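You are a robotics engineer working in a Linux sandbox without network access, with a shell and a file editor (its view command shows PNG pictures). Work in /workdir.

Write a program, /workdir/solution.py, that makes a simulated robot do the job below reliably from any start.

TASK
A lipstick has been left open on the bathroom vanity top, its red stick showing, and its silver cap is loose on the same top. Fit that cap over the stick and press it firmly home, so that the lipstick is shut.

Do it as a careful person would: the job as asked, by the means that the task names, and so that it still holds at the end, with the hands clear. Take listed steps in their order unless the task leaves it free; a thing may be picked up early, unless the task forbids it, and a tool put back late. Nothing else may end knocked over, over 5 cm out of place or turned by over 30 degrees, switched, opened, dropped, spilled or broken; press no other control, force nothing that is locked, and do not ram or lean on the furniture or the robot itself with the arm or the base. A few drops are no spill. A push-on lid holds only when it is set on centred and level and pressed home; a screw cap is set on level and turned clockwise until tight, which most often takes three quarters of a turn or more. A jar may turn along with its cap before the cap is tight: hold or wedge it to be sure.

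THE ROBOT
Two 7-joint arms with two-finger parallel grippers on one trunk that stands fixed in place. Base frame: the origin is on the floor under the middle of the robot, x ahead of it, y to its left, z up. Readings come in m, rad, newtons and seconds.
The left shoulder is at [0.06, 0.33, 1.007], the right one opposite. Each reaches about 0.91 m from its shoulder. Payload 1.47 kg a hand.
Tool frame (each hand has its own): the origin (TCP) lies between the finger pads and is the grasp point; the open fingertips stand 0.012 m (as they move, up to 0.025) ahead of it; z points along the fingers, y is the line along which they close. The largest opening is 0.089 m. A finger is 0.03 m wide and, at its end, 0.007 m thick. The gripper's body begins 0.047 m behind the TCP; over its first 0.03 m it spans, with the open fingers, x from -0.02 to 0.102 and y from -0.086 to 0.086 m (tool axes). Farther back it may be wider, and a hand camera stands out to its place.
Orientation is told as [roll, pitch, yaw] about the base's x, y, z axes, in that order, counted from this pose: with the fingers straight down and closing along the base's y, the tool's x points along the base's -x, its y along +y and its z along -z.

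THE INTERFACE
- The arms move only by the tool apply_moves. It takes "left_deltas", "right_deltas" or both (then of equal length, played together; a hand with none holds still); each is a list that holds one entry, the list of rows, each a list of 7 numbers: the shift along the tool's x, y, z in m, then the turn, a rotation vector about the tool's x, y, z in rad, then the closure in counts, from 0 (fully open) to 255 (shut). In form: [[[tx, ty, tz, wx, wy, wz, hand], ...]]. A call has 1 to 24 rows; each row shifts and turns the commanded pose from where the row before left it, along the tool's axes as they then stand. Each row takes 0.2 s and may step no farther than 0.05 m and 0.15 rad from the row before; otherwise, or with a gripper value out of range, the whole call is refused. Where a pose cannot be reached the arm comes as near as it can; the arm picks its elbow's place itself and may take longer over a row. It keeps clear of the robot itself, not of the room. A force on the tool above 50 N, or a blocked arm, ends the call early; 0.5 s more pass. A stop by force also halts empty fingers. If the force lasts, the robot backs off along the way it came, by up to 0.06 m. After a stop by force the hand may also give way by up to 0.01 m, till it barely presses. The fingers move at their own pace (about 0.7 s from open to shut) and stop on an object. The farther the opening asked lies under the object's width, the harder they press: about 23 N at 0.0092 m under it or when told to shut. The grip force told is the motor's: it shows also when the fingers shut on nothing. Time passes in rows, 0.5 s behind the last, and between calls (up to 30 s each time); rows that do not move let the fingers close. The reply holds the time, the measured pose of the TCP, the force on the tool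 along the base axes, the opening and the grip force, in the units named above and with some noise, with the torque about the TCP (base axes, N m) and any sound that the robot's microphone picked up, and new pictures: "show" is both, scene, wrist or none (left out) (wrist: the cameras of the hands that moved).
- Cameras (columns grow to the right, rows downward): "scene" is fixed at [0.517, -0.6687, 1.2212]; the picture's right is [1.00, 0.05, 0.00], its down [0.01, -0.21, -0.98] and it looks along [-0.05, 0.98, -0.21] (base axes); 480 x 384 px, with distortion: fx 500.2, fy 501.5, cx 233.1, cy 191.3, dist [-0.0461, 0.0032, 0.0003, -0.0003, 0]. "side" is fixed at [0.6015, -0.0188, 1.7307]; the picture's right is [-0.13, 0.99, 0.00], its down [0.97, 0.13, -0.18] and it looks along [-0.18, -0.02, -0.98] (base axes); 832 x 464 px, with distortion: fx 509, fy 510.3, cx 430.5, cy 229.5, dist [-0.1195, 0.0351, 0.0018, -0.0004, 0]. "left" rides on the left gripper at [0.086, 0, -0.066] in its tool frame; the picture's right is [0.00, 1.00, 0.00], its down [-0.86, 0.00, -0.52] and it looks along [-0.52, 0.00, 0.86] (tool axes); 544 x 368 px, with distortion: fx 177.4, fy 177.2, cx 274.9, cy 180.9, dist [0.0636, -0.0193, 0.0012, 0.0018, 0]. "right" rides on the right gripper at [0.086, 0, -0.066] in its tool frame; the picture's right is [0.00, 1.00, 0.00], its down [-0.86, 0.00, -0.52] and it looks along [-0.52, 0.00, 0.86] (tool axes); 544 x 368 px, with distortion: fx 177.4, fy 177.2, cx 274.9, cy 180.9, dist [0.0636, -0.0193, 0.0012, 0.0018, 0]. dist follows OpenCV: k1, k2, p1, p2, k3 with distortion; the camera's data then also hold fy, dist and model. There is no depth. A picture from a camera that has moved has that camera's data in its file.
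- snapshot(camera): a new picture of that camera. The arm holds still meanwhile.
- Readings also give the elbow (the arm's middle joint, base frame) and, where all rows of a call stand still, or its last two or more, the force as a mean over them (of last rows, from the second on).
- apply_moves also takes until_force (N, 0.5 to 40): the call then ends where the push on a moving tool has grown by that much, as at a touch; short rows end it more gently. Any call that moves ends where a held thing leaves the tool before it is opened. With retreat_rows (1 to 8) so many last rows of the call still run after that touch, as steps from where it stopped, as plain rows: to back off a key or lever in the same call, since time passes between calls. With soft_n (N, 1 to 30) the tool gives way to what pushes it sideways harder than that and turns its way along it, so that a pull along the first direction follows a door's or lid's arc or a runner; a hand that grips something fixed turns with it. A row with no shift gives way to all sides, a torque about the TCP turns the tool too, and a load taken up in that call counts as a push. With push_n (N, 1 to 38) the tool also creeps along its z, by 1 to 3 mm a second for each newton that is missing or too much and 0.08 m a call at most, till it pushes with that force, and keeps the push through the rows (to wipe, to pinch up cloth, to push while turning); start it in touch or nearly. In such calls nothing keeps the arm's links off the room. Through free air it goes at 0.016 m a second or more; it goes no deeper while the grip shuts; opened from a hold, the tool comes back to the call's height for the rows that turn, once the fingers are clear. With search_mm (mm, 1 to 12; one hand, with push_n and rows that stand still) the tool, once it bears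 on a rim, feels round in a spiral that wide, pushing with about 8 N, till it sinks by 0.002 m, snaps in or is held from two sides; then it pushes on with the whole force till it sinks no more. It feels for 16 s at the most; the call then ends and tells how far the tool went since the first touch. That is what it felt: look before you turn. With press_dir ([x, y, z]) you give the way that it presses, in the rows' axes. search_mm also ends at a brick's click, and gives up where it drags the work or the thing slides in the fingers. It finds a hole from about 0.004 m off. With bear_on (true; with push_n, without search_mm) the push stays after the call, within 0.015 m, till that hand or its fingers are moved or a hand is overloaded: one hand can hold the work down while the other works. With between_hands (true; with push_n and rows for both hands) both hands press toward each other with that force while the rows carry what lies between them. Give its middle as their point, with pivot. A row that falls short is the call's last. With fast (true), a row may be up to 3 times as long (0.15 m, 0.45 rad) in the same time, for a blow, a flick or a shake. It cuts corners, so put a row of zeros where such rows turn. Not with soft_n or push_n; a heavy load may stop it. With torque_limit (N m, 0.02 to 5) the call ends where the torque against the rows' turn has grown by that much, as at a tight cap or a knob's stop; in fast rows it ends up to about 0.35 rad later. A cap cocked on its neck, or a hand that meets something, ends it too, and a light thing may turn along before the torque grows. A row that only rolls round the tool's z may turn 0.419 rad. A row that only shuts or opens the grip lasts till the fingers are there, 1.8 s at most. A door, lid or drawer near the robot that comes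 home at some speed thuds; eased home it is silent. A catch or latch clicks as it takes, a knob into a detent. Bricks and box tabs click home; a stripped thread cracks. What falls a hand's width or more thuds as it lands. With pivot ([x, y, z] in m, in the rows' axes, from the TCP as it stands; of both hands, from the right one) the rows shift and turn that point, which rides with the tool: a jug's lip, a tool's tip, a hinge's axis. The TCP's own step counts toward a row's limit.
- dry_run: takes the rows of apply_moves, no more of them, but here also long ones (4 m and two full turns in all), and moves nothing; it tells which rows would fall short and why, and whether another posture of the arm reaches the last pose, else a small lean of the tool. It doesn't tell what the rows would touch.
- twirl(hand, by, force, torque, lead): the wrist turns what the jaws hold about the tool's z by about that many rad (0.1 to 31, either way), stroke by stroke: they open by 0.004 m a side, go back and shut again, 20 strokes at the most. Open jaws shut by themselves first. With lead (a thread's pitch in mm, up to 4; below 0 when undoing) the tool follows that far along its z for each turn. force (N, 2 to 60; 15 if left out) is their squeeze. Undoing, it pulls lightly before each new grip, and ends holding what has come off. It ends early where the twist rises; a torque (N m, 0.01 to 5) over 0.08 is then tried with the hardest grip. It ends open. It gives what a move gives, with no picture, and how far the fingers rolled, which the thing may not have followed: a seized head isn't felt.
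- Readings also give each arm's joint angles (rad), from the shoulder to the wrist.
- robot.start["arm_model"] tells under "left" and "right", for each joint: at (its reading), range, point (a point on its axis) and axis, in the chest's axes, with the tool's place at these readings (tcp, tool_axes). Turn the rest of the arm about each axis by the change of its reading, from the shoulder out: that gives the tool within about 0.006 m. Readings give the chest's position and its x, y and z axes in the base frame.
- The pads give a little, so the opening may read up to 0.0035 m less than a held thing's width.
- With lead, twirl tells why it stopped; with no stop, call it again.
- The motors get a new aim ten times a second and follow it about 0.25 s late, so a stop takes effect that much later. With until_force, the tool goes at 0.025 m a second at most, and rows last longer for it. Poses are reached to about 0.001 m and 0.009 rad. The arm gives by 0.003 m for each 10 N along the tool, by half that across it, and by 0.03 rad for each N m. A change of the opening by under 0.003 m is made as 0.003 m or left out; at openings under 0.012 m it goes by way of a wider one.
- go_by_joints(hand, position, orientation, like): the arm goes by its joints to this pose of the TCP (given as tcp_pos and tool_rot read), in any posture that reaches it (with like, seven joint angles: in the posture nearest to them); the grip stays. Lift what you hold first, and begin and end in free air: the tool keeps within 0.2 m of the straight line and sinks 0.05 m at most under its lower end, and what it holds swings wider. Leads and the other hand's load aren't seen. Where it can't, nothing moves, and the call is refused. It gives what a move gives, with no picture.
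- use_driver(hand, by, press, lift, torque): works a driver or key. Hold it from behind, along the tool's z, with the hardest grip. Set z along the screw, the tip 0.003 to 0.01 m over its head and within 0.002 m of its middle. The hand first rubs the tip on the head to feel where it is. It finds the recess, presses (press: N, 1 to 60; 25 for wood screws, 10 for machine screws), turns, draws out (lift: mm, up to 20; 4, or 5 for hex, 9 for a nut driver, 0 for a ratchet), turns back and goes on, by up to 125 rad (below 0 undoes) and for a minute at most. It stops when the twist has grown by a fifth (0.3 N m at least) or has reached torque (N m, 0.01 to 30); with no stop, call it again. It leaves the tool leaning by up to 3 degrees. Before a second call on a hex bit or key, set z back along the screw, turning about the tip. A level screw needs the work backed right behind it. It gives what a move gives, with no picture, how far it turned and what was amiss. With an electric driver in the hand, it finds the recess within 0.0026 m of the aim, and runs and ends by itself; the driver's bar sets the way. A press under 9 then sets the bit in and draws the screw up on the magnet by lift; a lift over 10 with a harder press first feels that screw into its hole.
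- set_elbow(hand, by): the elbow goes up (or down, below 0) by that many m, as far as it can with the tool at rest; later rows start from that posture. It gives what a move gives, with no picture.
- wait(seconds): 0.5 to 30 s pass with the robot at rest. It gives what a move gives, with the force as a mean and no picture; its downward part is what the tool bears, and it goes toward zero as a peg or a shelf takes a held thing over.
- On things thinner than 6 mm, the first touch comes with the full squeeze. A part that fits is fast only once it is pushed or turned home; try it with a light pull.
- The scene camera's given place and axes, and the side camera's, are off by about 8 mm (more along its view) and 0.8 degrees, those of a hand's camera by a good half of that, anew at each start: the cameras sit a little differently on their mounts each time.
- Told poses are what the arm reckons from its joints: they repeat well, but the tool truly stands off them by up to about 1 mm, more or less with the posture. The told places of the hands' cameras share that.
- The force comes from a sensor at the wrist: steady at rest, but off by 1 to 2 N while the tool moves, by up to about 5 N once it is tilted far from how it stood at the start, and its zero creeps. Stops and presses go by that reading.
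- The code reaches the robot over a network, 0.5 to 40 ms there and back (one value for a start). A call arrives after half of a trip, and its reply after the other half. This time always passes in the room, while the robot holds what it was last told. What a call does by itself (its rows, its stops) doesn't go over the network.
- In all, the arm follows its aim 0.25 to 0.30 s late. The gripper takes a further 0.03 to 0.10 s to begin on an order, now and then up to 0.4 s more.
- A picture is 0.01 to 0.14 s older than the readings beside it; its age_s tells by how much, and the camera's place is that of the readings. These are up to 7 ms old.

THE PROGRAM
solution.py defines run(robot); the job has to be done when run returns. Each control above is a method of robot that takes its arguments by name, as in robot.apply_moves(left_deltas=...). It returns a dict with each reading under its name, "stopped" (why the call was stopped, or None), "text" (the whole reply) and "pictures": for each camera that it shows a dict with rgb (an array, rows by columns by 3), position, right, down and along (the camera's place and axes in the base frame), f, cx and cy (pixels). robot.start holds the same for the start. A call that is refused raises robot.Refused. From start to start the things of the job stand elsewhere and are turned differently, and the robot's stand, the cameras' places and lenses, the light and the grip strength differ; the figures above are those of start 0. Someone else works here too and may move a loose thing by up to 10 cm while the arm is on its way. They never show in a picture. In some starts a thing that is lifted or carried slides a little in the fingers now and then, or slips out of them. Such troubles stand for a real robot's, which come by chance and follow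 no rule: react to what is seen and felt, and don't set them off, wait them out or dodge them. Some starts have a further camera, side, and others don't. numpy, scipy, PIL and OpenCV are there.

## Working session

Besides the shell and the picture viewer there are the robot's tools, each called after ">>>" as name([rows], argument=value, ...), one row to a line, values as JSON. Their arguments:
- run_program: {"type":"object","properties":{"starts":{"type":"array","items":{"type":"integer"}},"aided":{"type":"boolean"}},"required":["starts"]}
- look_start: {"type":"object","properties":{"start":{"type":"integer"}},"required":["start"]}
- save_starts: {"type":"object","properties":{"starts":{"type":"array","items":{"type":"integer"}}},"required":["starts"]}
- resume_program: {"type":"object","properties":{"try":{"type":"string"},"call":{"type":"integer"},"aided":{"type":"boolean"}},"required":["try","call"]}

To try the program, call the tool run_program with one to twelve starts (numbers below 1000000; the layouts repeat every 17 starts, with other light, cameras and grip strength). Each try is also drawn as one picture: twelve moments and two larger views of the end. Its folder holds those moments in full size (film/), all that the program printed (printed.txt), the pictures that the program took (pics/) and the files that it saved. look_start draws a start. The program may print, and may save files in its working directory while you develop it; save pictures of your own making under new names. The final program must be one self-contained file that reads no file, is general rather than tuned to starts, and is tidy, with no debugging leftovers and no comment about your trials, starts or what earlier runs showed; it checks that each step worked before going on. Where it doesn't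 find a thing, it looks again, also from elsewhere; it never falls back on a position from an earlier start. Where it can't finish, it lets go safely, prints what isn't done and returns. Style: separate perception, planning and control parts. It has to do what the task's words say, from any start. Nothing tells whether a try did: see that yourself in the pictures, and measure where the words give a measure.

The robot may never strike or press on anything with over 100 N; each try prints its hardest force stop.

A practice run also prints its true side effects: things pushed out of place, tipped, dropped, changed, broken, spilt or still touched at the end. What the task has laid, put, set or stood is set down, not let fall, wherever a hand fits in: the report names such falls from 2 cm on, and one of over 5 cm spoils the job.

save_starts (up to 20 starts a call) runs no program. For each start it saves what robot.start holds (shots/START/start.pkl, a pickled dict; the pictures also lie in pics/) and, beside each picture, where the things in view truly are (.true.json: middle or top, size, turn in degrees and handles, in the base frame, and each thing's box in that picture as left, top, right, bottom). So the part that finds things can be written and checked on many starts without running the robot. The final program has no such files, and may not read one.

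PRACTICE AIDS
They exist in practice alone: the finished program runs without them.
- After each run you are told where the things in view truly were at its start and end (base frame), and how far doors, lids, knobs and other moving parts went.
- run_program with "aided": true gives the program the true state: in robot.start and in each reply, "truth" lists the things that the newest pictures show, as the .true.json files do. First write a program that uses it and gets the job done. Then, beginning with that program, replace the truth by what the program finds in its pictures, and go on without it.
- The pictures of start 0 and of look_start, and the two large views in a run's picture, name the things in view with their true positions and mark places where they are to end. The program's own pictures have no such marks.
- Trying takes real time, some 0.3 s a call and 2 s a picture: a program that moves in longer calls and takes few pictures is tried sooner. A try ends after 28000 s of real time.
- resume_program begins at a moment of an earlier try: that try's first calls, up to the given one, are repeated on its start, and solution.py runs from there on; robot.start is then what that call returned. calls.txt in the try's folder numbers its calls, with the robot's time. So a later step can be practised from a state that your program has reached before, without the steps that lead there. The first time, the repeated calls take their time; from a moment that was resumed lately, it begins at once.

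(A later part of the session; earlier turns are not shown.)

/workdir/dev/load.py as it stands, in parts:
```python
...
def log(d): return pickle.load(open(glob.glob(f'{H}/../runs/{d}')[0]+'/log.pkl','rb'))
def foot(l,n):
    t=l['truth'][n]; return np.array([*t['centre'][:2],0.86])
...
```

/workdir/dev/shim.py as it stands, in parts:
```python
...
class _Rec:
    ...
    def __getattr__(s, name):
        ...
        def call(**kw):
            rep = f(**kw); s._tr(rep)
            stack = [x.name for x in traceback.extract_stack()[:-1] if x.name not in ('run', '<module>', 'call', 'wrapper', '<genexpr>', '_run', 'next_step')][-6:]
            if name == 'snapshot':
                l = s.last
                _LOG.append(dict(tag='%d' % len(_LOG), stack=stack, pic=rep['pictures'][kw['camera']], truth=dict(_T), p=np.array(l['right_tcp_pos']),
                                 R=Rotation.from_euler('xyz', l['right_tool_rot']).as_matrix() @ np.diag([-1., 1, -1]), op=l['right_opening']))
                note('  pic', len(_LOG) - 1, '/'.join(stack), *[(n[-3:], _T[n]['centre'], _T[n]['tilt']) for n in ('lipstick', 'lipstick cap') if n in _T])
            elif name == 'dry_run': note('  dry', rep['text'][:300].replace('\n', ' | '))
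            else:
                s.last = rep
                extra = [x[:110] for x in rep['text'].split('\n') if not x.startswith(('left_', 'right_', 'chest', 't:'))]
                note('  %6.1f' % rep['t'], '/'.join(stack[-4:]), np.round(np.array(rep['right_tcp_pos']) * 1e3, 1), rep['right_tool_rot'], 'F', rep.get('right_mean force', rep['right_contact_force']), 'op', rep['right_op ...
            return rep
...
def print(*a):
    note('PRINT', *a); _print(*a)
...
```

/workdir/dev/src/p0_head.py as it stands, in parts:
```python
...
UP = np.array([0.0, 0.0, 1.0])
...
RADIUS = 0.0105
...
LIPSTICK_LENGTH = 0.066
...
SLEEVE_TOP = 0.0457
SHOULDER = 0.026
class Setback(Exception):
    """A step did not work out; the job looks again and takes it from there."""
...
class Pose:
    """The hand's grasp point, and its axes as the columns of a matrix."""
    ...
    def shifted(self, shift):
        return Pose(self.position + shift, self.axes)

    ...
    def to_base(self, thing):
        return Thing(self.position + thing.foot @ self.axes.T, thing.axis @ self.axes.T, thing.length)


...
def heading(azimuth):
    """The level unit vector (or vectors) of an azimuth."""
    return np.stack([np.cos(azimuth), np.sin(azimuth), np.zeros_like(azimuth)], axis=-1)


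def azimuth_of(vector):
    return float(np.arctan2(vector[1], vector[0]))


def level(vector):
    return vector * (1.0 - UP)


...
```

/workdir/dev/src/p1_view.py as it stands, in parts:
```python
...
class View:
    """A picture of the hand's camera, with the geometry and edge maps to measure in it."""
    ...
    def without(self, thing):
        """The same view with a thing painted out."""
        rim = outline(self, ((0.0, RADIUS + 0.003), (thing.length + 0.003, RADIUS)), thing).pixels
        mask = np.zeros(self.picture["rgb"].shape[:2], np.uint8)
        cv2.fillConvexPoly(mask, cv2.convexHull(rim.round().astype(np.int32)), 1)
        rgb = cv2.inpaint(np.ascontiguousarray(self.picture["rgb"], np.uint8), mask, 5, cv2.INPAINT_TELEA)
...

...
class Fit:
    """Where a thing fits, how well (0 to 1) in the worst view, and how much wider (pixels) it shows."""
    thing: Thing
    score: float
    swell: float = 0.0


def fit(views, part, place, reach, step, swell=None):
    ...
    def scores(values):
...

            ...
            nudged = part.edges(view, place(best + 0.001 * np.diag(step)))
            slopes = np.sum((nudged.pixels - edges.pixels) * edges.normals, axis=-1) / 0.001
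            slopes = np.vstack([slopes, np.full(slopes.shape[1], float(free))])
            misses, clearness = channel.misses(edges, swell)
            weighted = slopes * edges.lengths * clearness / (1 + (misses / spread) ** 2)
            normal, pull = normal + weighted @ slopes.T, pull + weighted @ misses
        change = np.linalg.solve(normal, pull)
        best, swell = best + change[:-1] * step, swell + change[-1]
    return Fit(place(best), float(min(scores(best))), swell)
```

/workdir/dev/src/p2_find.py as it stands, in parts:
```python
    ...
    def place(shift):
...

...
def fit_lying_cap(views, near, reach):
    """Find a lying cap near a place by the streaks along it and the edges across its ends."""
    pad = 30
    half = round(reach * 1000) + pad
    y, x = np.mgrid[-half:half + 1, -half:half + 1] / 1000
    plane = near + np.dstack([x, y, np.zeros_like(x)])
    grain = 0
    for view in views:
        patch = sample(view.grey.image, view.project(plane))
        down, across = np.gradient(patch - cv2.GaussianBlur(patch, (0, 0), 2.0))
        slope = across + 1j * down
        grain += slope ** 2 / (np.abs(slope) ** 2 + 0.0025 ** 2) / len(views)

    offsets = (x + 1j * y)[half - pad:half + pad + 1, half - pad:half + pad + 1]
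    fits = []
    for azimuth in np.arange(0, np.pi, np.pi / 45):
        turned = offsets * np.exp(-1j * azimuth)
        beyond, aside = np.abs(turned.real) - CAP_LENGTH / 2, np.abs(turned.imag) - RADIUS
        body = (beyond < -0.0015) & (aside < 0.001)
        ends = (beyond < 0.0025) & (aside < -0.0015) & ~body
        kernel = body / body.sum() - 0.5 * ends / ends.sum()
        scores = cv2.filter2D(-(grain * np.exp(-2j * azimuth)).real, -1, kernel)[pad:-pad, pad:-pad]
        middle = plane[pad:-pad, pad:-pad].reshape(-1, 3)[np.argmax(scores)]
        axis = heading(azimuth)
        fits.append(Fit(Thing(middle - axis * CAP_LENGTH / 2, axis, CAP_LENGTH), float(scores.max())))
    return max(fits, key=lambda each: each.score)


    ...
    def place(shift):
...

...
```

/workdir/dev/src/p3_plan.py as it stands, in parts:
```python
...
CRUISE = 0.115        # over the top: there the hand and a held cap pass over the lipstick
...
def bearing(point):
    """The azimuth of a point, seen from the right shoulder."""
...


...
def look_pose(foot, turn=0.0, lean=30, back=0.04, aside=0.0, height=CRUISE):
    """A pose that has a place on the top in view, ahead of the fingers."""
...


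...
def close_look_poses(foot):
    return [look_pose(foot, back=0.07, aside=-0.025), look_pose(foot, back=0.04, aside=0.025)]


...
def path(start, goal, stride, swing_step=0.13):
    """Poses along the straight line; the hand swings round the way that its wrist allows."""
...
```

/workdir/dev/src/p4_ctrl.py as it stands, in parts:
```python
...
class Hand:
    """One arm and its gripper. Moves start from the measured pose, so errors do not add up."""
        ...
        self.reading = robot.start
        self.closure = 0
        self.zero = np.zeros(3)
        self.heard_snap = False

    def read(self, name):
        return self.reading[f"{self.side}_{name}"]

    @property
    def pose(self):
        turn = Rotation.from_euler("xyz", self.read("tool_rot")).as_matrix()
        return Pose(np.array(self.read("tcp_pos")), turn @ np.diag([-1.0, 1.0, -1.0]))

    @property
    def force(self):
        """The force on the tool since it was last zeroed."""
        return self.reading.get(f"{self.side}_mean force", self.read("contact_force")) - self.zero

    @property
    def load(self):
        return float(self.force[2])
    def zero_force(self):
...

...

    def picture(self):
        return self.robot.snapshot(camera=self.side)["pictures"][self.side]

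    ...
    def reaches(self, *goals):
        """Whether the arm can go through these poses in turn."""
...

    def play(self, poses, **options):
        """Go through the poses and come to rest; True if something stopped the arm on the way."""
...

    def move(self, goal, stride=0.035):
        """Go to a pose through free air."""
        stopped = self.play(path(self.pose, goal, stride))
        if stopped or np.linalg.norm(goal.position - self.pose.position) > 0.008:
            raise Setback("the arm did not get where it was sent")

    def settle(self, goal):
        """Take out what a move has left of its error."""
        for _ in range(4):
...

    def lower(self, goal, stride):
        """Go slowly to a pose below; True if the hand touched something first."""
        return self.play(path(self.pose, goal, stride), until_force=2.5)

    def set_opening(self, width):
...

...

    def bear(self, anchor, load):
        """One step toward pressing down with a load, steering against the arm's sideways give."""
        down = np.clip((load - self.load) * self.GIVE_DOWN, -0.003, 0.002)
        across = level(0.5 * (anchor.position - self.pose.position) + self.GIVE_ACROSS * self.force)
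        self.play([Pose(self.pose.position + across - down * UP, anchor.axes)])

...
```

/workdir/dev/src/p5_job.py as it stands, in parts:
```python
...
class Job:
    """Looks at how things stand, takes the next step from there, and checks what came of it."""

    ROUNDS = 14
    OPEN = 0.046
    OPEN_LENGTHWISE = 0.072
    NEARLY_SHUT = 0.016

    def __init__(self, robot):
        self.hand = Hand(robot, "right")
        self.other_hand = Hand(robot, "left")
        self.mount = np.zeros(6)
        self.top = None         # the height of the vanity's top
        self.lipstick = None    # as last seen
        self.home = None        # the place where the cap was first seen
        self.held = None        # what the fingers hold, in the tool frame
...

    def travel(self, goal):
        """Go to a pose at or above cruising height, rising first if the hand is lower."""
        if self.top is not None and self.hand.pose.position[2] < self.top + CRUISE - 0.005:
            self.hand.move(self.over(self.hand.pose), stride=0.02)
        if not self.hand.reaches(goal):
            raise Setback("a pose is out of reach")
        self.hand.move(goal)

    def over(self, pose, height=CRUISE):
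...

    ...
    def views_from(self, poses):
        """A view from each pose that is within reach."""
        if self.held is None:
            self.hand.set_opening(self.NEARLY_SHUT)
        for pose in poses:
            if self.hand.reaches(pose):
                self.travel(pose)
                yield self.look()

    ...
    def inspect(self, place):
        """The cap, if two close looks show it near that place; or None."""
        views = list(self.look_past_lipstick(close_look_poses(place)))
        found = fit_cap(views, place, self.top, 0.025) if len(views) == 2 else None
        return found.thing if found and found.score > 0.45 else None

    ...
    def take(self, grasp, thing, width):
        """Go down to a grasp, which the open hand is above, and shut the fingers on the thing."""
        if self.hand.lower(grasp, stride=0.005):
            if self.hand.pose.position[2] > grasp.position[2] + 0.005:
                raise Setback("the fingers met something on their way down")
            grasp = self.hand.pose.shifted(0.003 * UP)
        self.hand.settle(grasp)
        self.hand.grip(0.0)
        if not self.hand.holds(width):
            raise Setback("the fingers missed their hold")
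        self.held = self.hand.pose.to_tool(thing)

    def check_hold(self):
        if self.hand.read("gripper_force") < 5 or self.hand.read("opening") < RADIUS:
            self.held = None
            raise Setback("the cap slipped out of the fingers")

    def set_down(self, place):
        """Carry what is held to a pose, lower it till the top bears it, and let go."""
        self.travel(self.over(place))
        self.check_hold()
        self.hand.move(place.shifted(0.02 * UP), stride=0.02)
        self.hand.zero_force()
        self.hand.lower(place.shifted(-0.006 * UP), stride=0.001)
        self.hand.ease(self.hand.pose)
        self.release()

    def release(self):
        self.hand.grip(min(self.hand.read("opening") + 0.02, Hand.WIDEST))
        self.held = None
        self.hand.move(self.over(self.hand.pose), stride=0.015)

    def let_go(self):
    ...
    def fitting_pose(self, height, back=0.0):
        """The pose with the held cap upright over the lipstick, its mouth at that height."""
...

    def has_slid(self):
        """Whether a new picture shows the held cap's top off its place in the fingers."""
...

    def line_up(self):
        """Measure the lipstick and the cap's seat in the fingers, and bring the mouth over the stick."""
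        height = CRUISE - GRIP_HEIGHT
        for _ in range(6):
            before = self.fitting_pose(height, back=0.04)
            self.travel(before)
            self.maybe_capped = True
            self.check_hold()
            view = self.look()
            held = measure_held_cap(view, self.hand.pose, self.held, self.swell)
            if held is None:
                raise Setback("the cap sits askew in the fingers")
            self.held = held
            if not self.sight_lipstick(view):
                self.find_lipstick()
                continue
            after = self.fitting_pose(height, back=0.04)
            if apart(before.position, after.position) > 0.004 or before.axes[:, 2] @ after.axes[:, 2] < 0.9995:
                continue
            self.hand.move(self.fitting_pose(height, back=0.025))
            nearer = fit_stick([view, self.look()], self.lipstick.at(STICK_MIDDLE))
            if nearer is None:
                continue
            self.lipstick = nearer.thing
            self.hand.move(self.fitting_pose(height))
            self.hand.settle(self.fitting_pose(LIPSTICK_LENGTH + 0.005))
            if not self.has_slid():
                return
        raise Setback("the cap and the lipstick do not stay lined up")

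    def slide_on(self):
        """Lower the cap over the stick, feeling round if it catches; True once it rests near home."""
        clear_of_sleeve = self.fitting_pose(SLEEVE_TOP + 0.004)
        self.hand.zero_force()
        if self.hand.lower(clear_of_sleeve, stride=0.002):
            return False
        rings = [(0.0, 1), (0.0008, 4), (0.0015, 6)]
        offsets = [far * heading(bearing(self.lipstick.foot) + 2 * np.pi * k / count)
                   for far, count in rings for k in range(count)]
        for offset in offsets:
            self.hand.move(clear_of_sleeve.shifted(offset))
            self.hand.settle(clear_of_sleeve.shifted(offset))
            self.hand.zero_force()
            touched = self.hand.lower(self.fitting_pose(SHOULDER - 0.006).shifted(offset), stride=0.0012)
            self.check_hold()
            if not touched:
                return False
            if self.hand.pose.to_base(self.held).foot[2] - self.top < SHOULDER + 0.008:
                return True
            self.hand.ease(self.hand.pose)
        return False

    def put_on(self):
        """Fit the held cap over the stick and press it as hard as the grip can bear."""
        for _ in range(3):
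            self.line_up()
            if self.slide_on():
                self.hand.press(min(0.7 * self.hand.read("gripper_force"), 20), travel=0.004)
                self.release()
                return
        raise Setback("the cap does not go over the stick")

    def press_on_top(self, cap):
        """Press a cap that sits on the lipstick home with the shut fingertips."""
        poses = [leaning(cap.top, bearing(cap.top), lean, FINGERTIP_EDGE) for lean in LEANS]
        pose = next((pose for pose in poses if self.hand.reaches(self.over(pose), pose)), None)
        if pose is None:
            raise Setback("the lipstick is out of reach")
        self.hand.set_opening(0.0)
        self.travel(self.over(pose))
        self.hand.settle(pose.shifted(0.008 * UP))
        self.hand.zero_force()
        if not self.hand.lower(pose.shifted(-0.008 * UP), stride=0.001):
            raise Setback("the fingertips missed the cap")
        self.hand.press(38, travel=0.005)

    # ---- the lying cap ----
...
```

```bash
cd /workdir/dev; cat > ed.py <<'E'
def sub(f,*pairs):
    p='/workdir/dev/'+f; s=open(p).read()
    for a,b in zip(pairs[::2],pairs[1::2]):
        assert s.count(a)==1,(f,s.count(a),a)
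        s=s.replace(a,b)
    open(p,'w').write(s)
def between(f,a,b,new):
    p='/workdir/dev/'+f; s=open(p).read(); i=s.index(a); j=s.index(b,i) if b else len(s)
    open(p,'w').write(s[:i]+new+s[j:])
E
python - <<'E'
from ed import *
sub('src/p1_view.py','return Fit(place(best), float(min(scores(best))), swell)','return Fit(place(best), float(min(sorted(scores(best))[-2:])), swell)',
 'how well (0 to 1) in the worst view, and how much wider (pixels) it shows.','how well (0 to 1) in its two best views, and how much wider (pixels) it shows.')
sub('src/p2_find.py','    pad = 30\n','    pad = 38\n',
'''        ends = (beyond < 0.0025) & (aside < -0.0015) & ~body
        kernel = body / body.sum() - 0.5 * ends / ends.sum()
''','''        ends = (beyond < 0.0025) & (aside < -0.0015) & ~body
        past = (beyond > 0.0025) & (beyond < 0.012) & (aside < 0.001)
        kernel = body / body.sum() - 0.5 * ends / ends.sum() - 0.5 * past / past.sum()
''')
sub('src/p3_plan.py','''    return [look_pose(foot, back=0.07, aside=-0.025), look_pose(foot, back=0.04, aside=0.025)]
''','''    """Looks from right above, where the cap's polished top mirrors the dark hand."""
    return [look_pose(foot, back=back) for back in (0.045, 0.022, 0.0)]
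''')
between('src/p4_ctrl.py','    def move(','    def lower(','''    def move(self, goal, stride=0.035):
        """Go to a pose through free air."""
        if self.play(path(self.pose, goal, stride)):
            raise Setback(f"a move was stopped ({self.reading['stopped']})")
        if np.linalg.norm(goal.position - self.pose.position) > 0.008:
            raise Setback("the arm did not get where it was sent")

''')
between('src/p4_ctrl.py','    def bear(',None,'''    def step(self, line, down):
        """One step along the upright line through a pose, steering back to it and away from side forces."""
        pose = self.pose
        across = level(0.7 * (line.position - pose.position) + self.GIVE_ACROSS * self.force)
        turn = Rotation.from_matrix(line.axes @ pose.axes.T).as_rotvec()
        axes = Rotation.from_rotvec(0.4 * turn).as_matrix() @ pose.axes
        self.play([Pose(pose.position + across - down * UP, axes)])

    def press(self, lowest, load):
        """Step down toward a pose till the hand bears a load; False if it gets there without."""
        for _ in range(60):
            if self.load >= load:
                return True
            if self.pose.position[2] <= lowest.position[2]:
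                break
            self.step(lowest, 0.0018)
        return False

    def ease(self):
        """Step up till the hand barely presses."""
        line = self.pose
        for _ in range(30):
            if self.load < 1.5:
                break
            self.step(line, -np.clip(self.load * self.GIVE_DOWN, 0.0015, 0.003))


''')
sub('src/p5_job.py',
'    NEARLY_SHUT = 0.016\n','',
'''    def travel(self, goal):
        """Go to a pose at or above cruising height, rising first if the hand is lower."""
        if self.top is not None and self.hand.pose.position[2] < self.top + CRUISE - 0.005:
            self.hand.move(self.over(self.hand.pose), stride=0.02)
        if not self.hand.reaches(goal):
            raise Setback("a pose is out of reach")
        self.hand.move(goal)
''','''    def rise(self):
        if self.top is not None and self.hand.pose.position[2] < self.top + CRUISE - 0.005:
            self.hand.move(self.over(self.hand.pose), stride=0.02)

    def travel(self, goal):
        """Go to a pose at or above cruising height, rising first if the hand is lower."""
        self.rise()
        self.hand.move(goal)
''',
'''        if self.held is None:
            self.hand.set_opening(self.NEARLY_SHUT)
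        for pose in poses:
            if self.hand.reaches(pose):
                self.travel(pose)
''','''        self.rise()
        if self.held is None:
            self.hand.set_opening(Hand.WIDEST)
        for pose in poses:
            if self.hand.reaches(pose):
                self.hand.move(pose)
''',
'if len(views) == 2 else None','if len(views) > 1 else None',
'''            grasp = self.hand.pose.shifted(0.003 * UP)
        self.hand.settle(grasp)
''','''            self.hand.ease()
            self.hand.move(self.hand.pose.shifted(0.002 * UP))
''',
'''    def check_hold(self):
        if self.hand.read("gripper_force") < 5 or self.hand.read("opening") < RADIUS:
            self.held = None
            raise''','''    def check_hold(self):
        if self.hand.is_empty:
            raise''',
'''        self.hand.ease(self.hand.pose)
        self.release()
''','''        self.hand.ease()
        self.release()
''',
'''        self.hand.move(self.over(self.hand.pose), stride=0.015)
''','''        self.rise()
''',
'''        if self.held is None:
            return
        try:
            self.check_hold()
''','''        if self.held is None or self.hand.is_empty:
            self.held = None
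            return
        try:
''',
'''            self.travel(before)
''','''            if not self.hand.reaches(before, self.fitting_pose(height), self.fitting_pose(SHOULDER)):
                raise Setback("with the cap held like this, the lipstick is out of reach")
            self.travel(before)
''',
'''            self.hand.settle(self.fitting_pose(LIPSTICK_LENGTH + 0.005))
''','',
'''                self.hand.press(min(0.7 * self.hand.read("gripper_force"), 20), travel=0.004)
''','''                firm = min(0.65 * self.hand.read("gripper_force"), 20)
                self.hand.press(self.hand.pose.shifted(-0.004 * UP), firm)
                self.hand.ease()
''',
'''        self.hand.settle(pose.shifted(0.008 * UP))
        self.hand.zero_force()
        if not self.hand.lower(pose.shifted(-0.008 * UP), stride=0.001):
            raise Setback("the fingertips missed the cap")
        self.hand.press(38, travel=0.005)
''','''        self.hand.move(pose.shifted(0.008 * UP))
        self.hand.zero_force()
        if not self.hand.press(pose.shifted(-0.008 * UP), 2):
            raise Setback("the fingertips missed the cap")
        lowest = self.hand.pose.shifted(-0.005 * UP)
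        for load in (15, 20, 25, 30, 35, 39):
            if not self.hand.press(lowest, load) or self.hand.heard_snap:
                break
        self.hand.ease()
''')
sub('src/p4_ctrl.py','''    def picture(self):''','''    @property
    def is_empty(self):
        return self.read("gripper_force") < 5 or self.read("opening") < RADIUS

    def picture(self):''')
between('src/p5_job.py','    def slide_on(','    def put_on(','''    def slide_on(self):
        """Lower the cap over the stick, feeling round if it catches; True once it rests near home."""
        rings = [(0.0, 1), (0.0008, 4), (0.0015, 6)]
        offsets = [far * heading(bearing(self.lipstick.foot) + 2 * np.pi * k / count)
                   for far, count in rings for k in range(count)]
        self.hand.zero_force()
        for offset in offsets:
            touched = self.hand.press(self.fitting_pose(SHOULDER - 0.006).shifted(offset), 2)
            self.check_hold()
            mouth = self.hand.pose.to_base(self.held).foot[2] - self.top
            if not touched or mouth > SLEEVE_TOP + 0.006:
                return False
            if mouth < SHOULDER + 0.008:
                return True
            self.hand.ease()
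            self.hand.move(self.hand.pose.shifted(0.005 * UP))
            if self.has_slid():
                return False
        return False

''')
sub('shim.py',"'F', rep.get","'el', np.round(rep['right_elbow'],2), 'F', rep.get","('left_', 'right_', 'chest', 't:')","('left_', 'right_', 'chest', 't:', 'right joints', 'left joints')",
"'_run', 'next_step')","'_run', 'next_step', '_run_module_as_main', '_run_code', 'play', 'look', 'picture', 'views_from')")
E
python build.py
cat > t7.py <<'E'
from load import *
D=pickle.load(open('cal.pkl','rb')); R=[]
for s in range(7,17):
    by={l['tag']:l for l in log(f'006_start{s}')}; m,lip=D[s]; row=[]
    for ts,tt in ((('capA','capB'),'capA'),(('lyA','lyB'),'lyD'),(('lyingA',),'lyD')):
        V=[View(by[t]['pic'],m) for t in ts]; C=foot(by[tt],'lipstick cap'); yaw=np.radians(by[tt]['truth']['lipstick cap']['yaw']+90)
        b=fit_lying_cap(V,C+[.006,-.005,.0105],0.02); row+=[b.score]
        if tt!='capA':
            d=(b.thing.middle-C)*1e3; row+=[d@heading(yaw),d@heading(yaw+np.pi/2),np.degrees((azimuth_of(b.thing.axis)-yaw+np.pi/2)%np.pi-np.pi/2)]
    row+=[fit_lying_cap([View(by[t]['pic'],m) for t in ('surveyA','lyingA')],np.array([.44,.05,.87]),.03).score]
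    R.append(row)
for n,x in zip('st:rod ly:rod along across yaw far:rod along across yaw edge'.split(),np.array(R).T): print('   %8s'%n,x)
E
python t7.py
```

```text
1173 lines
     st:rod [0.38 0.31 0.3  0.33 0.34 0.3  0.32 0.32 0.28 0.3 ]
     ly:rod [0.58 0.77 0.8  0.83 0.61 0.84 0.86 0.91 0.65 0.74]
      along [-1.38 -0.36  0.   -0.73  2.84  1.   -0.83 -1.4   0.27  0.82]
     across [-4.01  4.46  0.    2.73 -4.58 -0.03  1.14 -0.22  1.39  2.08]
        yaw [ 0.  2.  2.  2. -4.  0.  3.  0. -4. -4.]
    far:rod [0.44 0.49 0.78 0.55 0.58 0.77 0.77 0.73 0.62 0.59]
      along [-0.46  0.75  1.26  0.37  3.3   1.03 -0.83 -0.   -0.29  0.89]
     across [-1.34  1.85  0.64 -1.37 -1.45  0.96  1.14 -0.    2.22  3.49]
        yaw [  8.  -6.  -2.  -2.  -4.   0.   3.  -4.  -4. -12.]
       edge [0.41 0.35 0.42 0.43 0.4  0.34 0.41 0.35 0.38 0.41]
```

>>> run_program(starts=[0,1,2,3], aided=true)

```text
start 0: the program ran to its end; ended at 107 s after 117 calls; force stops 0; side effects: none; picture: runs/010_start0/film.png
truly, at the start (base frame, m): lipstick middle [0.668, 0.058, 0.893], turned -74.0 degrees; vanity light switch middle [0.706, 0.233, 1.196], turned to -0.0 degrees (shut 0.0, open 44.0); lipstick cap middle [0.58, -0.09, 0.883], turned -90.0 degrees; exhaust fan switch middle [0.754, 0.233, 1.196], turned to -0.0 degrees (shut 0.0, open 44.0)
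truly, at the end (base frame, m): lipstick middle [0.668, 0.057, 0.893], turned -73.0 degrees; lipstick cap middle [0.668, 0.057, 0.91], turned -77.0 degrees; left tip-out tray middle [0.473, -0.273, 0.717], turned to -0.0 degrees (shut 0.0, open 40.0); vanity light switch middle [0.706, 0.233, 1.196], turned to -0.0 degrees (shut 0.0, open 44.0)
truly, parts that move: vanity light switch turns from 0 (shut) to 44 (open) degrees: -0 at the start, -0 to -0 on the way, -0 at the end; exhaust fan switch turns from 0 (shut) to 44 (open) degrees: -0 at the start, -0 to -0 on the way, -0 at the end; left tip-out tray turns from 0 (shut) to 40 (open) degrees: -0 at the start, -0 to -0 on the way, -0 at the end; left vanity drawer slides from 0 (shut) to 328 (open) mm: 0 at the start, 0 to 0 on the way, 0 at the end; basin stopper slides from 0 (shut) to 15 (open) mm: 0 at the start, 0 to 0 on the way, 0 at the end
Done: the cap is on the lipstick and has snapped home.
pics 23 t 107.3 real 157

start 1: the program ran to its end; ended at 125 s after 135 calls; force stops 1, the hardest at 88 N; side effects: none; picture: runs/010_start1/film.png
truly, at the start (base frame, m): lipstick middle [0.643, 0.064, 0.893], turned -170.0 degrees; lipstick cap middle [0.58, -0.04, 0.883], turned -90.0 degrees; vanity light switch middle [0.706, 0.283, 1.196], turned to -0.0 degrees (shut 0.0, open 44.0); left tip-out tray middle [0.473, -0.223, 0.717], turned to -0.0 degrees (shut 0.0, open 40.0); exhaust fan switch middle [0.754, 0.283, 1.196], turned to -0.0 degrees (shut 0.0, open 44.0)
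truly, at the end (base frame, m): lipstick middle [0.642, 0.062, 0.893], turned -172.0 degrees; lipstick cap middle [0.642, 0.062, 0.91], turned -91.0 degrees; left tip-out tray middle [0.473, -0.223, 0.717], turned to -0.0 degrees (shut 0.0, open 40.0); vanity light switch middle [0.706, 0.283, 1.196], turned to -0.0 degrees (shut 0.0, open 44.0)
truly, parts that move: vanity light switch turns from 0 (shut) to 44 (open) degrees: -0 at the start, -0 to -0 on the way, -0 at the end; left tip-out tray turns from 0 (shut) to 40 (open) degrees: -0 at the start, -0 to -0 on the way, -0 at the end; exhaust fan switch turns from 0 (shut) to 44 (open) degrees: -0 at the start, -0 to -0 on the way, -0 at the end; hand soap bottle pump slides from 0 (shut) to 8 (open) mm: -0 at the start, -0 to -0 on the way, -0 at the end; left vanity drawer slides from 0 (shut) to 328 (open) mm: 0 at the start, 0 to 0 on the way, 0 at the end; basin stopper slides from 0 (shut) to 15 (open) mm: 0 at the start, 0 to 0 on the way, 0 at the end
Setback: a move was stopped (stopped in row 3 (right hand): the force on the tool passed its limit at 88 N (the readings are from after the stop); the commanded pose is now the measured one).
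Done: the cap is on the lipstick and has snapped home.
pics 28 t 125.1 real 193

start 2: the program ran to its end; ended at 112 s after 114 calls; force stops 0; side effects: none; picture: runs/010_start2/film.png
truly, at the start (base frame, m): lipstick middle [0.735, -0.018, 0.893], turned -86.0 degrees; lipstick cap middle [0.58, -0.04, 0.883], turned -90.0 degrees; vanity light switch middle [0.706, 0.283, 1.196], turned to -0.0 degrees (shut 0.0, open 44.0); left tip-out tray middle [0.473, -0.223, 0.717], turned to -0.0 degrees (shut 0.0, open 40.0); exhaust fan switch middle [0.754, 0.283, 1.196], turned to -0.0 degrees (shut 0.0, open 44.0)
truly, at the end (base frame, m): lipstick middle [0.735, -0.017, 0.893], turned -86.0 degrees; lipstick cap middle [0.735, -0.017, 0.91], turned -95.0 degrees; left tip-out tray middle [0.473, -0.223, 0.717], turned to -0.0 degrees (shut 0.0, open 40.0); vanity light switch middle [0.706, 0.283, 1.196], turned to -0.0 degrees (shut 0.0, open 44.0)
truly, parts that move: vanity light switch turns from 0 (shut) to 44 (open) degrees: -0 at the start, -0 to -0 on the way, -0 at the end; left tip-out tray turns from 0 (shut) to 40 (open) degrees: -0 at the start, -0 to -0 on the way, -0 at the end; exhaust fan switch turns from 0 (shut) to 44 (open) degrees: -0 at the start, -0 to -0 on the way, -0 at the end; hand soap bottle pump slides from 0 (shut) to 8 (open) mm: -0 at the start, -0 to -0 on the way, -0 at the end; left vanity drawer slides from 0 (shut) to 328 (open) mm: 0 at the start, 0 to 0 on the way, 0 at the end; basin stopper slides from 0 (shut) to 15 (open) mm: 0 at the start, 0 to 0 on the way, 0 at the end; faucet lever turns from 0 (shut) to 25 (open) degrees: -0 at the start, -0 to -0 on the way, -0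 at the end; faucet temperature collar turns from -45 (shut) to 45 (open) degrees: 0 at the start, 0 to 0 on the way, 0 at the end
Done: the cap is on the lipstick and has snapped home.
pics 22 t 111.5 real 164

start 3: the program ran to its end; ended at 113 s after 118 calls; force stops 0; side effects: none; picture: runs/010_start3/film.png
truly, at the start (base frame, m): lipstick middle [0.734, 0.032, 0.893], turned 173.0 degrees; lipstick cap middle [0.58, -0.09, 0.883], turned -90.0 degrees; vanity light switch middle [0.706, 0.233, 1.196], turned to -0.0 degrees (shut 0.0, open 44.0); exhaust fan switch middle [0.754, 0.233, 1.196], turned to -0.0 degrees (shut 0.0, open 44.0)
truly, at the end (base frame, m): lipstick middle [0.733, 0.031, 0.893], turned 173.0 degrees; lipstick cap middle [0.733, 0.031, 0.91], turned -82.0 degrees; left tip-out tray middle [0.473, -0.273, 0.717], turned to -0.0 degrees (shut 0.0, open 40.0); vanity light switch middle [0.706, 0.233, 1.196], turned to -0.0 degrees (shut 0.0, open 44.0)
truly, parts that move: vanity light switch turns from 0 (shut) to 44 (open) degrees: -0 at the start, -0 to -0 on the way, -0 at the end; exhaust fan switch turns from 0 (shut) to 44 (open) degrees: -0 at the start, -0 to -0 on the way, -0 at the end; left tip-out tray turns from 0 (shut) to 40 (open) degrees: -0 at the start, -0 to -0 on the way, -0 at the end; hand soap bottle pump slides from 0 (shut) to 8 (open) mm: -0 at the start, -0 to -0 on the way, -0 at the end; left vanity drawer slides from 0 (shut) to 328 (open) mm: 0 at the start, 0 to 0 on the way, 0 at the end; basin stopper slides from 0 (shut) to 15 (open) mm: 0 at the start, 0 to 0 on the way, 0 at the end
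Done: the cap is on the lipstick and has snapped home.
pics 22 t 112.9 real 169
```

```bash
cd /workdir/dev && wc -l src/*.py && cat src/p0_head.py src/p3_plan.py src/p4_ctrl.py
```

```text
   92 src/p0_head.py
  232 src/p1_view.py
  162 src/p2_find.py
  155 src/p3_plan.py
  121 src/p4_ctrl.py
  354 src/p5_job.py
 1116 total
"""Shut an open lipstick: fit its cap over the stick and press it home.

The right hand does the work, leaning outward for reach with its camera on top.
The file has four parts: perception, planning, control and the job itself.
Lengths are in metres, angles in radians, and places in the robot's base frame.
"""
from dataclasses import dataclass, replace
from functools import cached_property
from itertools import combinations, product

import cv2
import numpy as np
from scipy.optimize import least_squares
from scipy.spatial.transform import Rotation

UP = np.array([0.0, 0.0, 1.0])

# The two things. Heights count from the lipstick's foot, or from the cap's mouth.
RADIUS = 0.0105
CAP_LENGTH = 0.047
BORE_RADIUS = 0.0075
LIPSTICK_LENGTH = 0.066
STICK_MIDDLE = 0.054
SLEEVE_TOP = 0.0457
SHOULDER = 0.026


class Setback(Exception):
    """A step did not work out; the job looks again and takes it from there."""


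@dataclass(frozen=True)
class Thing:
    """A round thing: the middle of its foot (of a cap, its mouth), its axis and its length."""
    foot: np.ndarray
    axis: np.ndarray
    length: float

    def at(self, height):
        return self.foot + height * self.axis

    @property
    def middle(self):
        return self.at(self.length / 2)

    @property
    def top(self):
        return self.at(self.length)

    @property
    def stands(self):
        return self.axis[2] > 0.7


@dataclass(frozen=True)
class Pose:
    """The hand's grasp point, and its axes as the columns of a matrix."""
    position: np.ndarray
    axes: np.ndarray

    def shifted(self, shift):
        return Pose(self.position + shift, self.axes)

    def to_tool(self, thing):
        return Thing((thing.foot - self.position) @ self.axes, thing.axis @ self.axes, thing.length)

    def to_base(self, thing):
        return Thing(self.position + thing.foot @ self.axes.T, thing.axis @ self.axes.T, thing.length)


def unit(vector):
    return vector / np.maximum(np.linalg.norm(vector, axis=-1, keepdims=True), 1e-12)


def heading(azimuth):
    """The level unit vector (or vectors) of an azimuth."""
    return np.stack([np.cos(azimuth), np.sin(azimuth), np.zeros_like(azimuth)], axis=-1)


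def azimuth_of(vector):
    return float(np.arctan2(vector[1], vector[0]))


def level(vector):
    return vector * (1.0 - UP)


def apart(first, second):
    """The distance of two places, seen from above."""
    return float(np.linalg.norm(level(first - second)))


# ======================================================================================
# Planning
# ======================================================================================

RIGHT_SHOULDER = np.array([0.06, -0.33, 1.007])
LEFT_REST = np.array([0.27, 0.27, 1.20])
CRUISE = 0.115        # over the top: there the hand and a held cap pass over the lipstick
GRIP_HEIGHT = 0.040   # on the standing cap
LEANS = np.radians([30, 36, 42, 50])
TURNS = np.radians([0, -20, 20, -40, 40, -60, 60])

# Points of the fingers in the tool frame: where they take a lying thing, and their lowest edge.
LOW_GRIP = np.array([-0.0105, 0.0, 0.0165])
FINGERTIP_EDGE = np.array([-0.015, 0.0, 0.024])
CAMERA = np.array([0.086, 0.0, -0.066])


def bearing(point):
    """The azimuth of a point, seen from the right shoulder."""
    return azimuth_of(point - RIGHT_SHOULDER)


def wrapped(angle):
    return (angle + np.pi) % (2 * np.pi) - np.pi


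def leaning(point, azimuth, lean, anchor=np.zeros(3)):
    """The pose with the tool's anchor at a point, the fingers leaning toward the camera's azimuth."""
    axes = Rotation.from_euler("yz", [-lean, azimuth]).as_matrix() @ np.diag([1.0, -1.0, -1.0])
    return Pose(point - axes @ anchor, axes)


def upright(held, foot, azimuth):
    """The pose in which a held thing stands upright on that foot."""
    return leaning(foot, azimuth, np.arctan2(held.axis[0], -held.axis[2]), held.foot)


def survey_poses():
    """Poses from which the camera overlooks the top, the middle of the robot's reach first."""
    places = [(0.43, -0.15, 1.10, 35), (0.46, 0.00, 1.10, 35), (0.56, -0.10, 1.10, 35),
              (0.42, -0.03, 1.12, 15), (0.44, -0.18, 1.12, 15), (0.60, 0.02, 1.10, 35)]
    return [leaning(np.array(place), 0.3, np.radians(lean)) for *place, lean in places]


def look_pose(foot, turn=0.0, lean=30, back=0.04, aside=0.0, height=CRUISE):
    """A pose that has a place on the top in view, ahead of the fingers."""
    azimuth = bearing(foot) + turn
    offset = height * UP - back * heading(azimuth) + aside * heading(azimuth + np.pi / 2)
    return leaning(foot + offset, azimuth, np.radians(lean))


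def calibration_poses(foot):
    """Looks at one place that differ enough in turn, lean and distance to tell the camera's mount."""
    return [look_pose(foot, back=0.10, height=0.20), look_pose(foot, back=0.12),
            look_pose(foot, lean=50, back=0.08), look_pose(foot, turn=-0.6, aside=-0.03),
            look_pose(foot, lean=10, back=0.05), look_pose(foot, turn=0.7, lean=32), look_pose(foot)]


def close_look_poses(foot):
    """Looks from right above, where the cap's polished top mirrors the dark hand."""
    return [look_pose(foot, back=back) for back in (0.045, 0.022, 0.0)]


def end_look_poses(thing):
    """Poses that put the camera above and beyond the foot end of a lying thing."""
    eye = thing.at(-0.11)
    offset = thing.foot - eye
    for turn in (0.0, -0.5, 0.5):
        azimuth = bearing(eye) + turn
        lean = np.radians(35) + np.arctan2(min(offset @ heading(azimuth), 0), 0.2)
        yield leaning(level(eye) + (thing.foot[2] + 0.21) * UP, azimuth, lean, CAMERA)


def path(start, goal, stride, swing_step=0.13):
    """Poses along the straight line; the hand swings round the way that its wrist allows."""
    def azimuth(pose):
        middle = bearing(pose.position) + 0.2
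        return middle + wrapped(azimuth_of(np.cross(UP, pose.axes[:, 1])) - middle)

    swing = azimuth(goal) - azimuth(start)
    rest = Rotation.from_matrix(goal.axes @ start.axes.T)
    rest = (Rotation.from_rotvec(-swing * UP) * rest).as_rotvec()
    way = goal.position - start.position
    count = max(np.linalg.norm(way) / stride, (abs(swing) + np.linalg.norm(rest)) / swing_step)
    shares = np.linspace(0, 1, int(count) + 2)[1:]
    turns = (Rotation.from_rotvec(t * swing * UP) * Rotation.from_rotvec(t * rest) for t in shares)
    return [Pose(start.position + t * way, turn.as_matrix() @ start.axes) for t, turn in zip(shares, turns)]


def clearance(pose, opening, thing):
    """The gap between the hand and a thing."""
    inner, outer = RADIUS, opening / 2
    boxes = np.array([[(-0.015, inner, -0.020), (0.015, outer + 0.014, 0.025)],
                      [(-0.020, 0.0, -0.047), (0.020, outer + 0.040, -0.020)],
                      [(-0.020, 0.0, -0.077), (0.105, 0.086, -0.047)],
                      [(-0.070, 0.0, -0.250), (0.105, 0.086, -0.077)]])
    points = pose.to_tool(thing).at(np.linspace(0, thing.length, 12)[:, None, None])
    points[..., 1] = np.abs(points[..., 1])
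    outside = np.maximum(np.maximum(boxes[:, 0] - points, points - boxes[:, 1]), 0)
    return float(np.linalg.norm(outside, axis=-1).min()) - RADIUS


def leans_back(pose):
    """Whether the hand's body is on the robot's side of the fingers, where the room is free."""
    slant = level(pose.axes[:, 2])
    return slant @ heading(bearing(pose.position)) >= 0.4 * np.linalg.norm(slant) - 0.01


def roomy(poses, opening, obstacle, least):
    """The poses that keep clear of an obstacle: those with ample room first, in their order."""
    gaps = [(min(clearance(pose, opening, obstacle), 0.012), pose) for pose in poses if leans_back(pose)]
    return [pose for gap, pose in sorted(gaps, key=lambda each: -each[0]) if gap >= least]


def standing_grasps(cap, least_lean):
    grip = cap.at(GRIP_HEIGHT)
    return [leaning(grip, bearing(grip) + turn, lean) for lean in LEANS[LEANS >= least_lean] for turn in TURNS]


def raising_grasp(thing, grip_height):
    """A flat grasp on a lying thing, from which a quarter turn of the hand stands it on its foot."""
    return leaning(thing.at(grip_height), azimuth_of(-thing.axis), np.radians(60), LOW_GRIP)


def shifting_grasps(thing, turns):
    """Steep grasps on a lying thing, with the camera at these turns from its axis."""
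    azimuths = sorted(azimuth_of(thing.axis) + np.array(turns),
                      key=lambda azimuth: abs(wrapped(azimuth - bearing(thing.middle))))
    return [leaning(thing.middle, azimuth, lean, LOW_GRIP)
            for lean in np.radians([0, 20, 35, 50]) for azimuth in azimuths]


def standing_places(held, spots):
    """Poses that stand a held thing on one of the spots."""
    turns = [*TURNS, *np.radians([-120, -135, -150, 120, 135, 150])]
    return [upright(held, spot, bearing(spot) + turn) for spot in spots for turn in turns]


def lying_places(grasp, thing, spots):
    """Poses that lay a thing on one of the spots, its top end pointing at the robot if possible."""
    poses = []
    for spot, miss in product(spots, np.radians([0, -25, 25, -50, 50, -90, 90, -135, 135, 180])):
        turn = Rotation.from_rotvec((bearing(spot) + miss - azimuth_of(-thing.axis)) * UP).as_matrix()
        position = spot + RADIUS * UP + turn @ (grasp.position - thing.middle)
        poses.append(Pose(position, turn @ grasp.axes))
    return poses


def free_spots(home, obstacle):
    """Places near a known place on the top that lie well away from an obstacle."""
    turns = np.radians([-90, -45, 90, 45, 0])
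    spots = [home, *(home + far * heading(bearing(home) + turn) for far in (0.04, 0.08) for turn in turns)]
    return [spot for spot in spots if apart(spot, obstacle.middle) > 0.075][:4]


# ======================================================================================
# Control
# ======================================================================================

class Hand:
    """One arm and its gripper. Moves start from the measured pose, so errors do not add up."""

    WIDEST = 0.089
    GIVE_DOWN = 0.001       # per newton
    GIVE_ACROSS = 0.0002

    def __init__(self, robot, side):
        self.robot, self.side = robot, side
        self.reading = robot.start
        self.closure = 0
        self.zero = np.zeros(3)
        self.heard_snap = False

    def read(self, name):
        return self.reading[f"{self.side}_{name}"]

    @property
    def pose(self):
        turn = Rotation.from_euler("xyz", self.read("tool_rot")).as_matrix()
        return Pose(np.array(self.read("tcp_pos")), turn @ np.diag([-1.0, 1.0, -1.0]))

    @property
    def force(self):
        """The force on the tool since it was last zeroed."""
        return self.reading.get(f"{self.side}_mean force", self.read("contact_force")) - self.zero

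    @property
    def load(self):
        return float(self.force[2])

    def zero_force(self):
        self.zero = self.zero + self.force

    def holds(self, width):
        return abs(self.read("opening") - width) < 0.004 and self.read("gripper_force") > 5

    @property
    def is_empty(self):
        return self.read("gripper_force") < 5 or self.read("opening") < RADIUS

    def picture(self):
        return self.robot.snapshot(camera=self.side)["pictures"][self.side]

    def rows(self, poses):
        rows = []
        for before, after in zip([self.pose, *poses], poses):
            shift = (after.position - before.position) @ before.axes
            turn = Rotation.from_matrix(before.axes.T @ after.axes).as_rotvec()
            rows.append([*map(float, shift), *map(float, turn), self.closure])
        return rows

    def reaches(self, *goals):
        """Whether the arm can go through these poses in turn."""
        poses = [self.pose]
        for goal in goals:
            poses += path(poses[-1], goal, stride=0.3, swing_step=0.7)
        reply = self.robot.dry_run(**{f"{self.side}_deltas": [self.rows(poses[1:])]})
        return "every row is in reach" in reply["text"]

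    def play(self, poses, **options):
        """Go through the poses and come to rest; True if something stopped the arm on the way."""
        rows = self.rows(poses + 2 * poses[-1:])
        for first in range(0, len(rows), 24):
            self.reading = self.robot.apply_moves(**{f"{self.side}_deltas": [rows[first:first + 24]]}, **options)
            self.heard_snap |= any(line.startswith("heard") and ("snap" in line or "click" in line)
                                   for line in self.reading["text"].splitlines())
            if self.reading["stopped"]:
                return True
        return False

    def move(self, goal, stride=0.035):
        """Go to a pose through free air."""
        if self.play(path(self.pose, goal, stride)):
            raise Setback(f"a move was stopped ({self.reading['stopped']})")
        if np.linalg.norm(goal.position - self.pose.position) > 0.008:
            raise Setback("the arm did not get where it was sent")

    def lower(self, goal, stride):
        """Go slowly to a pose below; True if the hand touched something first."""
        return self.play(path(self.pose, goal, stride), until_force=2.5)

    def set_opening(self, width):
        self.closure = round(255 * (1 - width / self.WIDEST))

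    def grip(self, width):
        """Open or shut the fingers to a width and wait for them."""
        self.set_opening(width)
        self.play([self.pose])

    def step(self, line, down):
        """One step along the upright line through a pose, steering back to it and away from side forces."""
        pose = self.pose
        across = level(0.7 * (line.position - pose.position) + self.GIVE_ACROSS * self.force)
        turn = Rotation.from_matrix(line.axes @ pose.axes.T).as_rotvec()
        axes = Rotation.from_rotvec(0.4 * turn).as_matrix() @ pose.axes
        self.play([Pose(pose.position + across - down * UP, axes)])

    def press(self, lowest, load):
        """Step down toward a pose till the hand bears a load; False if it gets there without."""
        for _ in range(60):
            if self.load >= load:
                return True
            if self.pose.position[2] <= lowest.position[2]:
                break
            self.step(lowest, 0.0018)
        return False

    def ease(self):
        """Step up till the hand barely presses."""
        line = self.pose
        for _ in range(30):
            if self.load < 1.5:
                break
            self.step(line, -np.clip(self.load * self.GIVE_DOWN, 0.0015, 0.003))
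```

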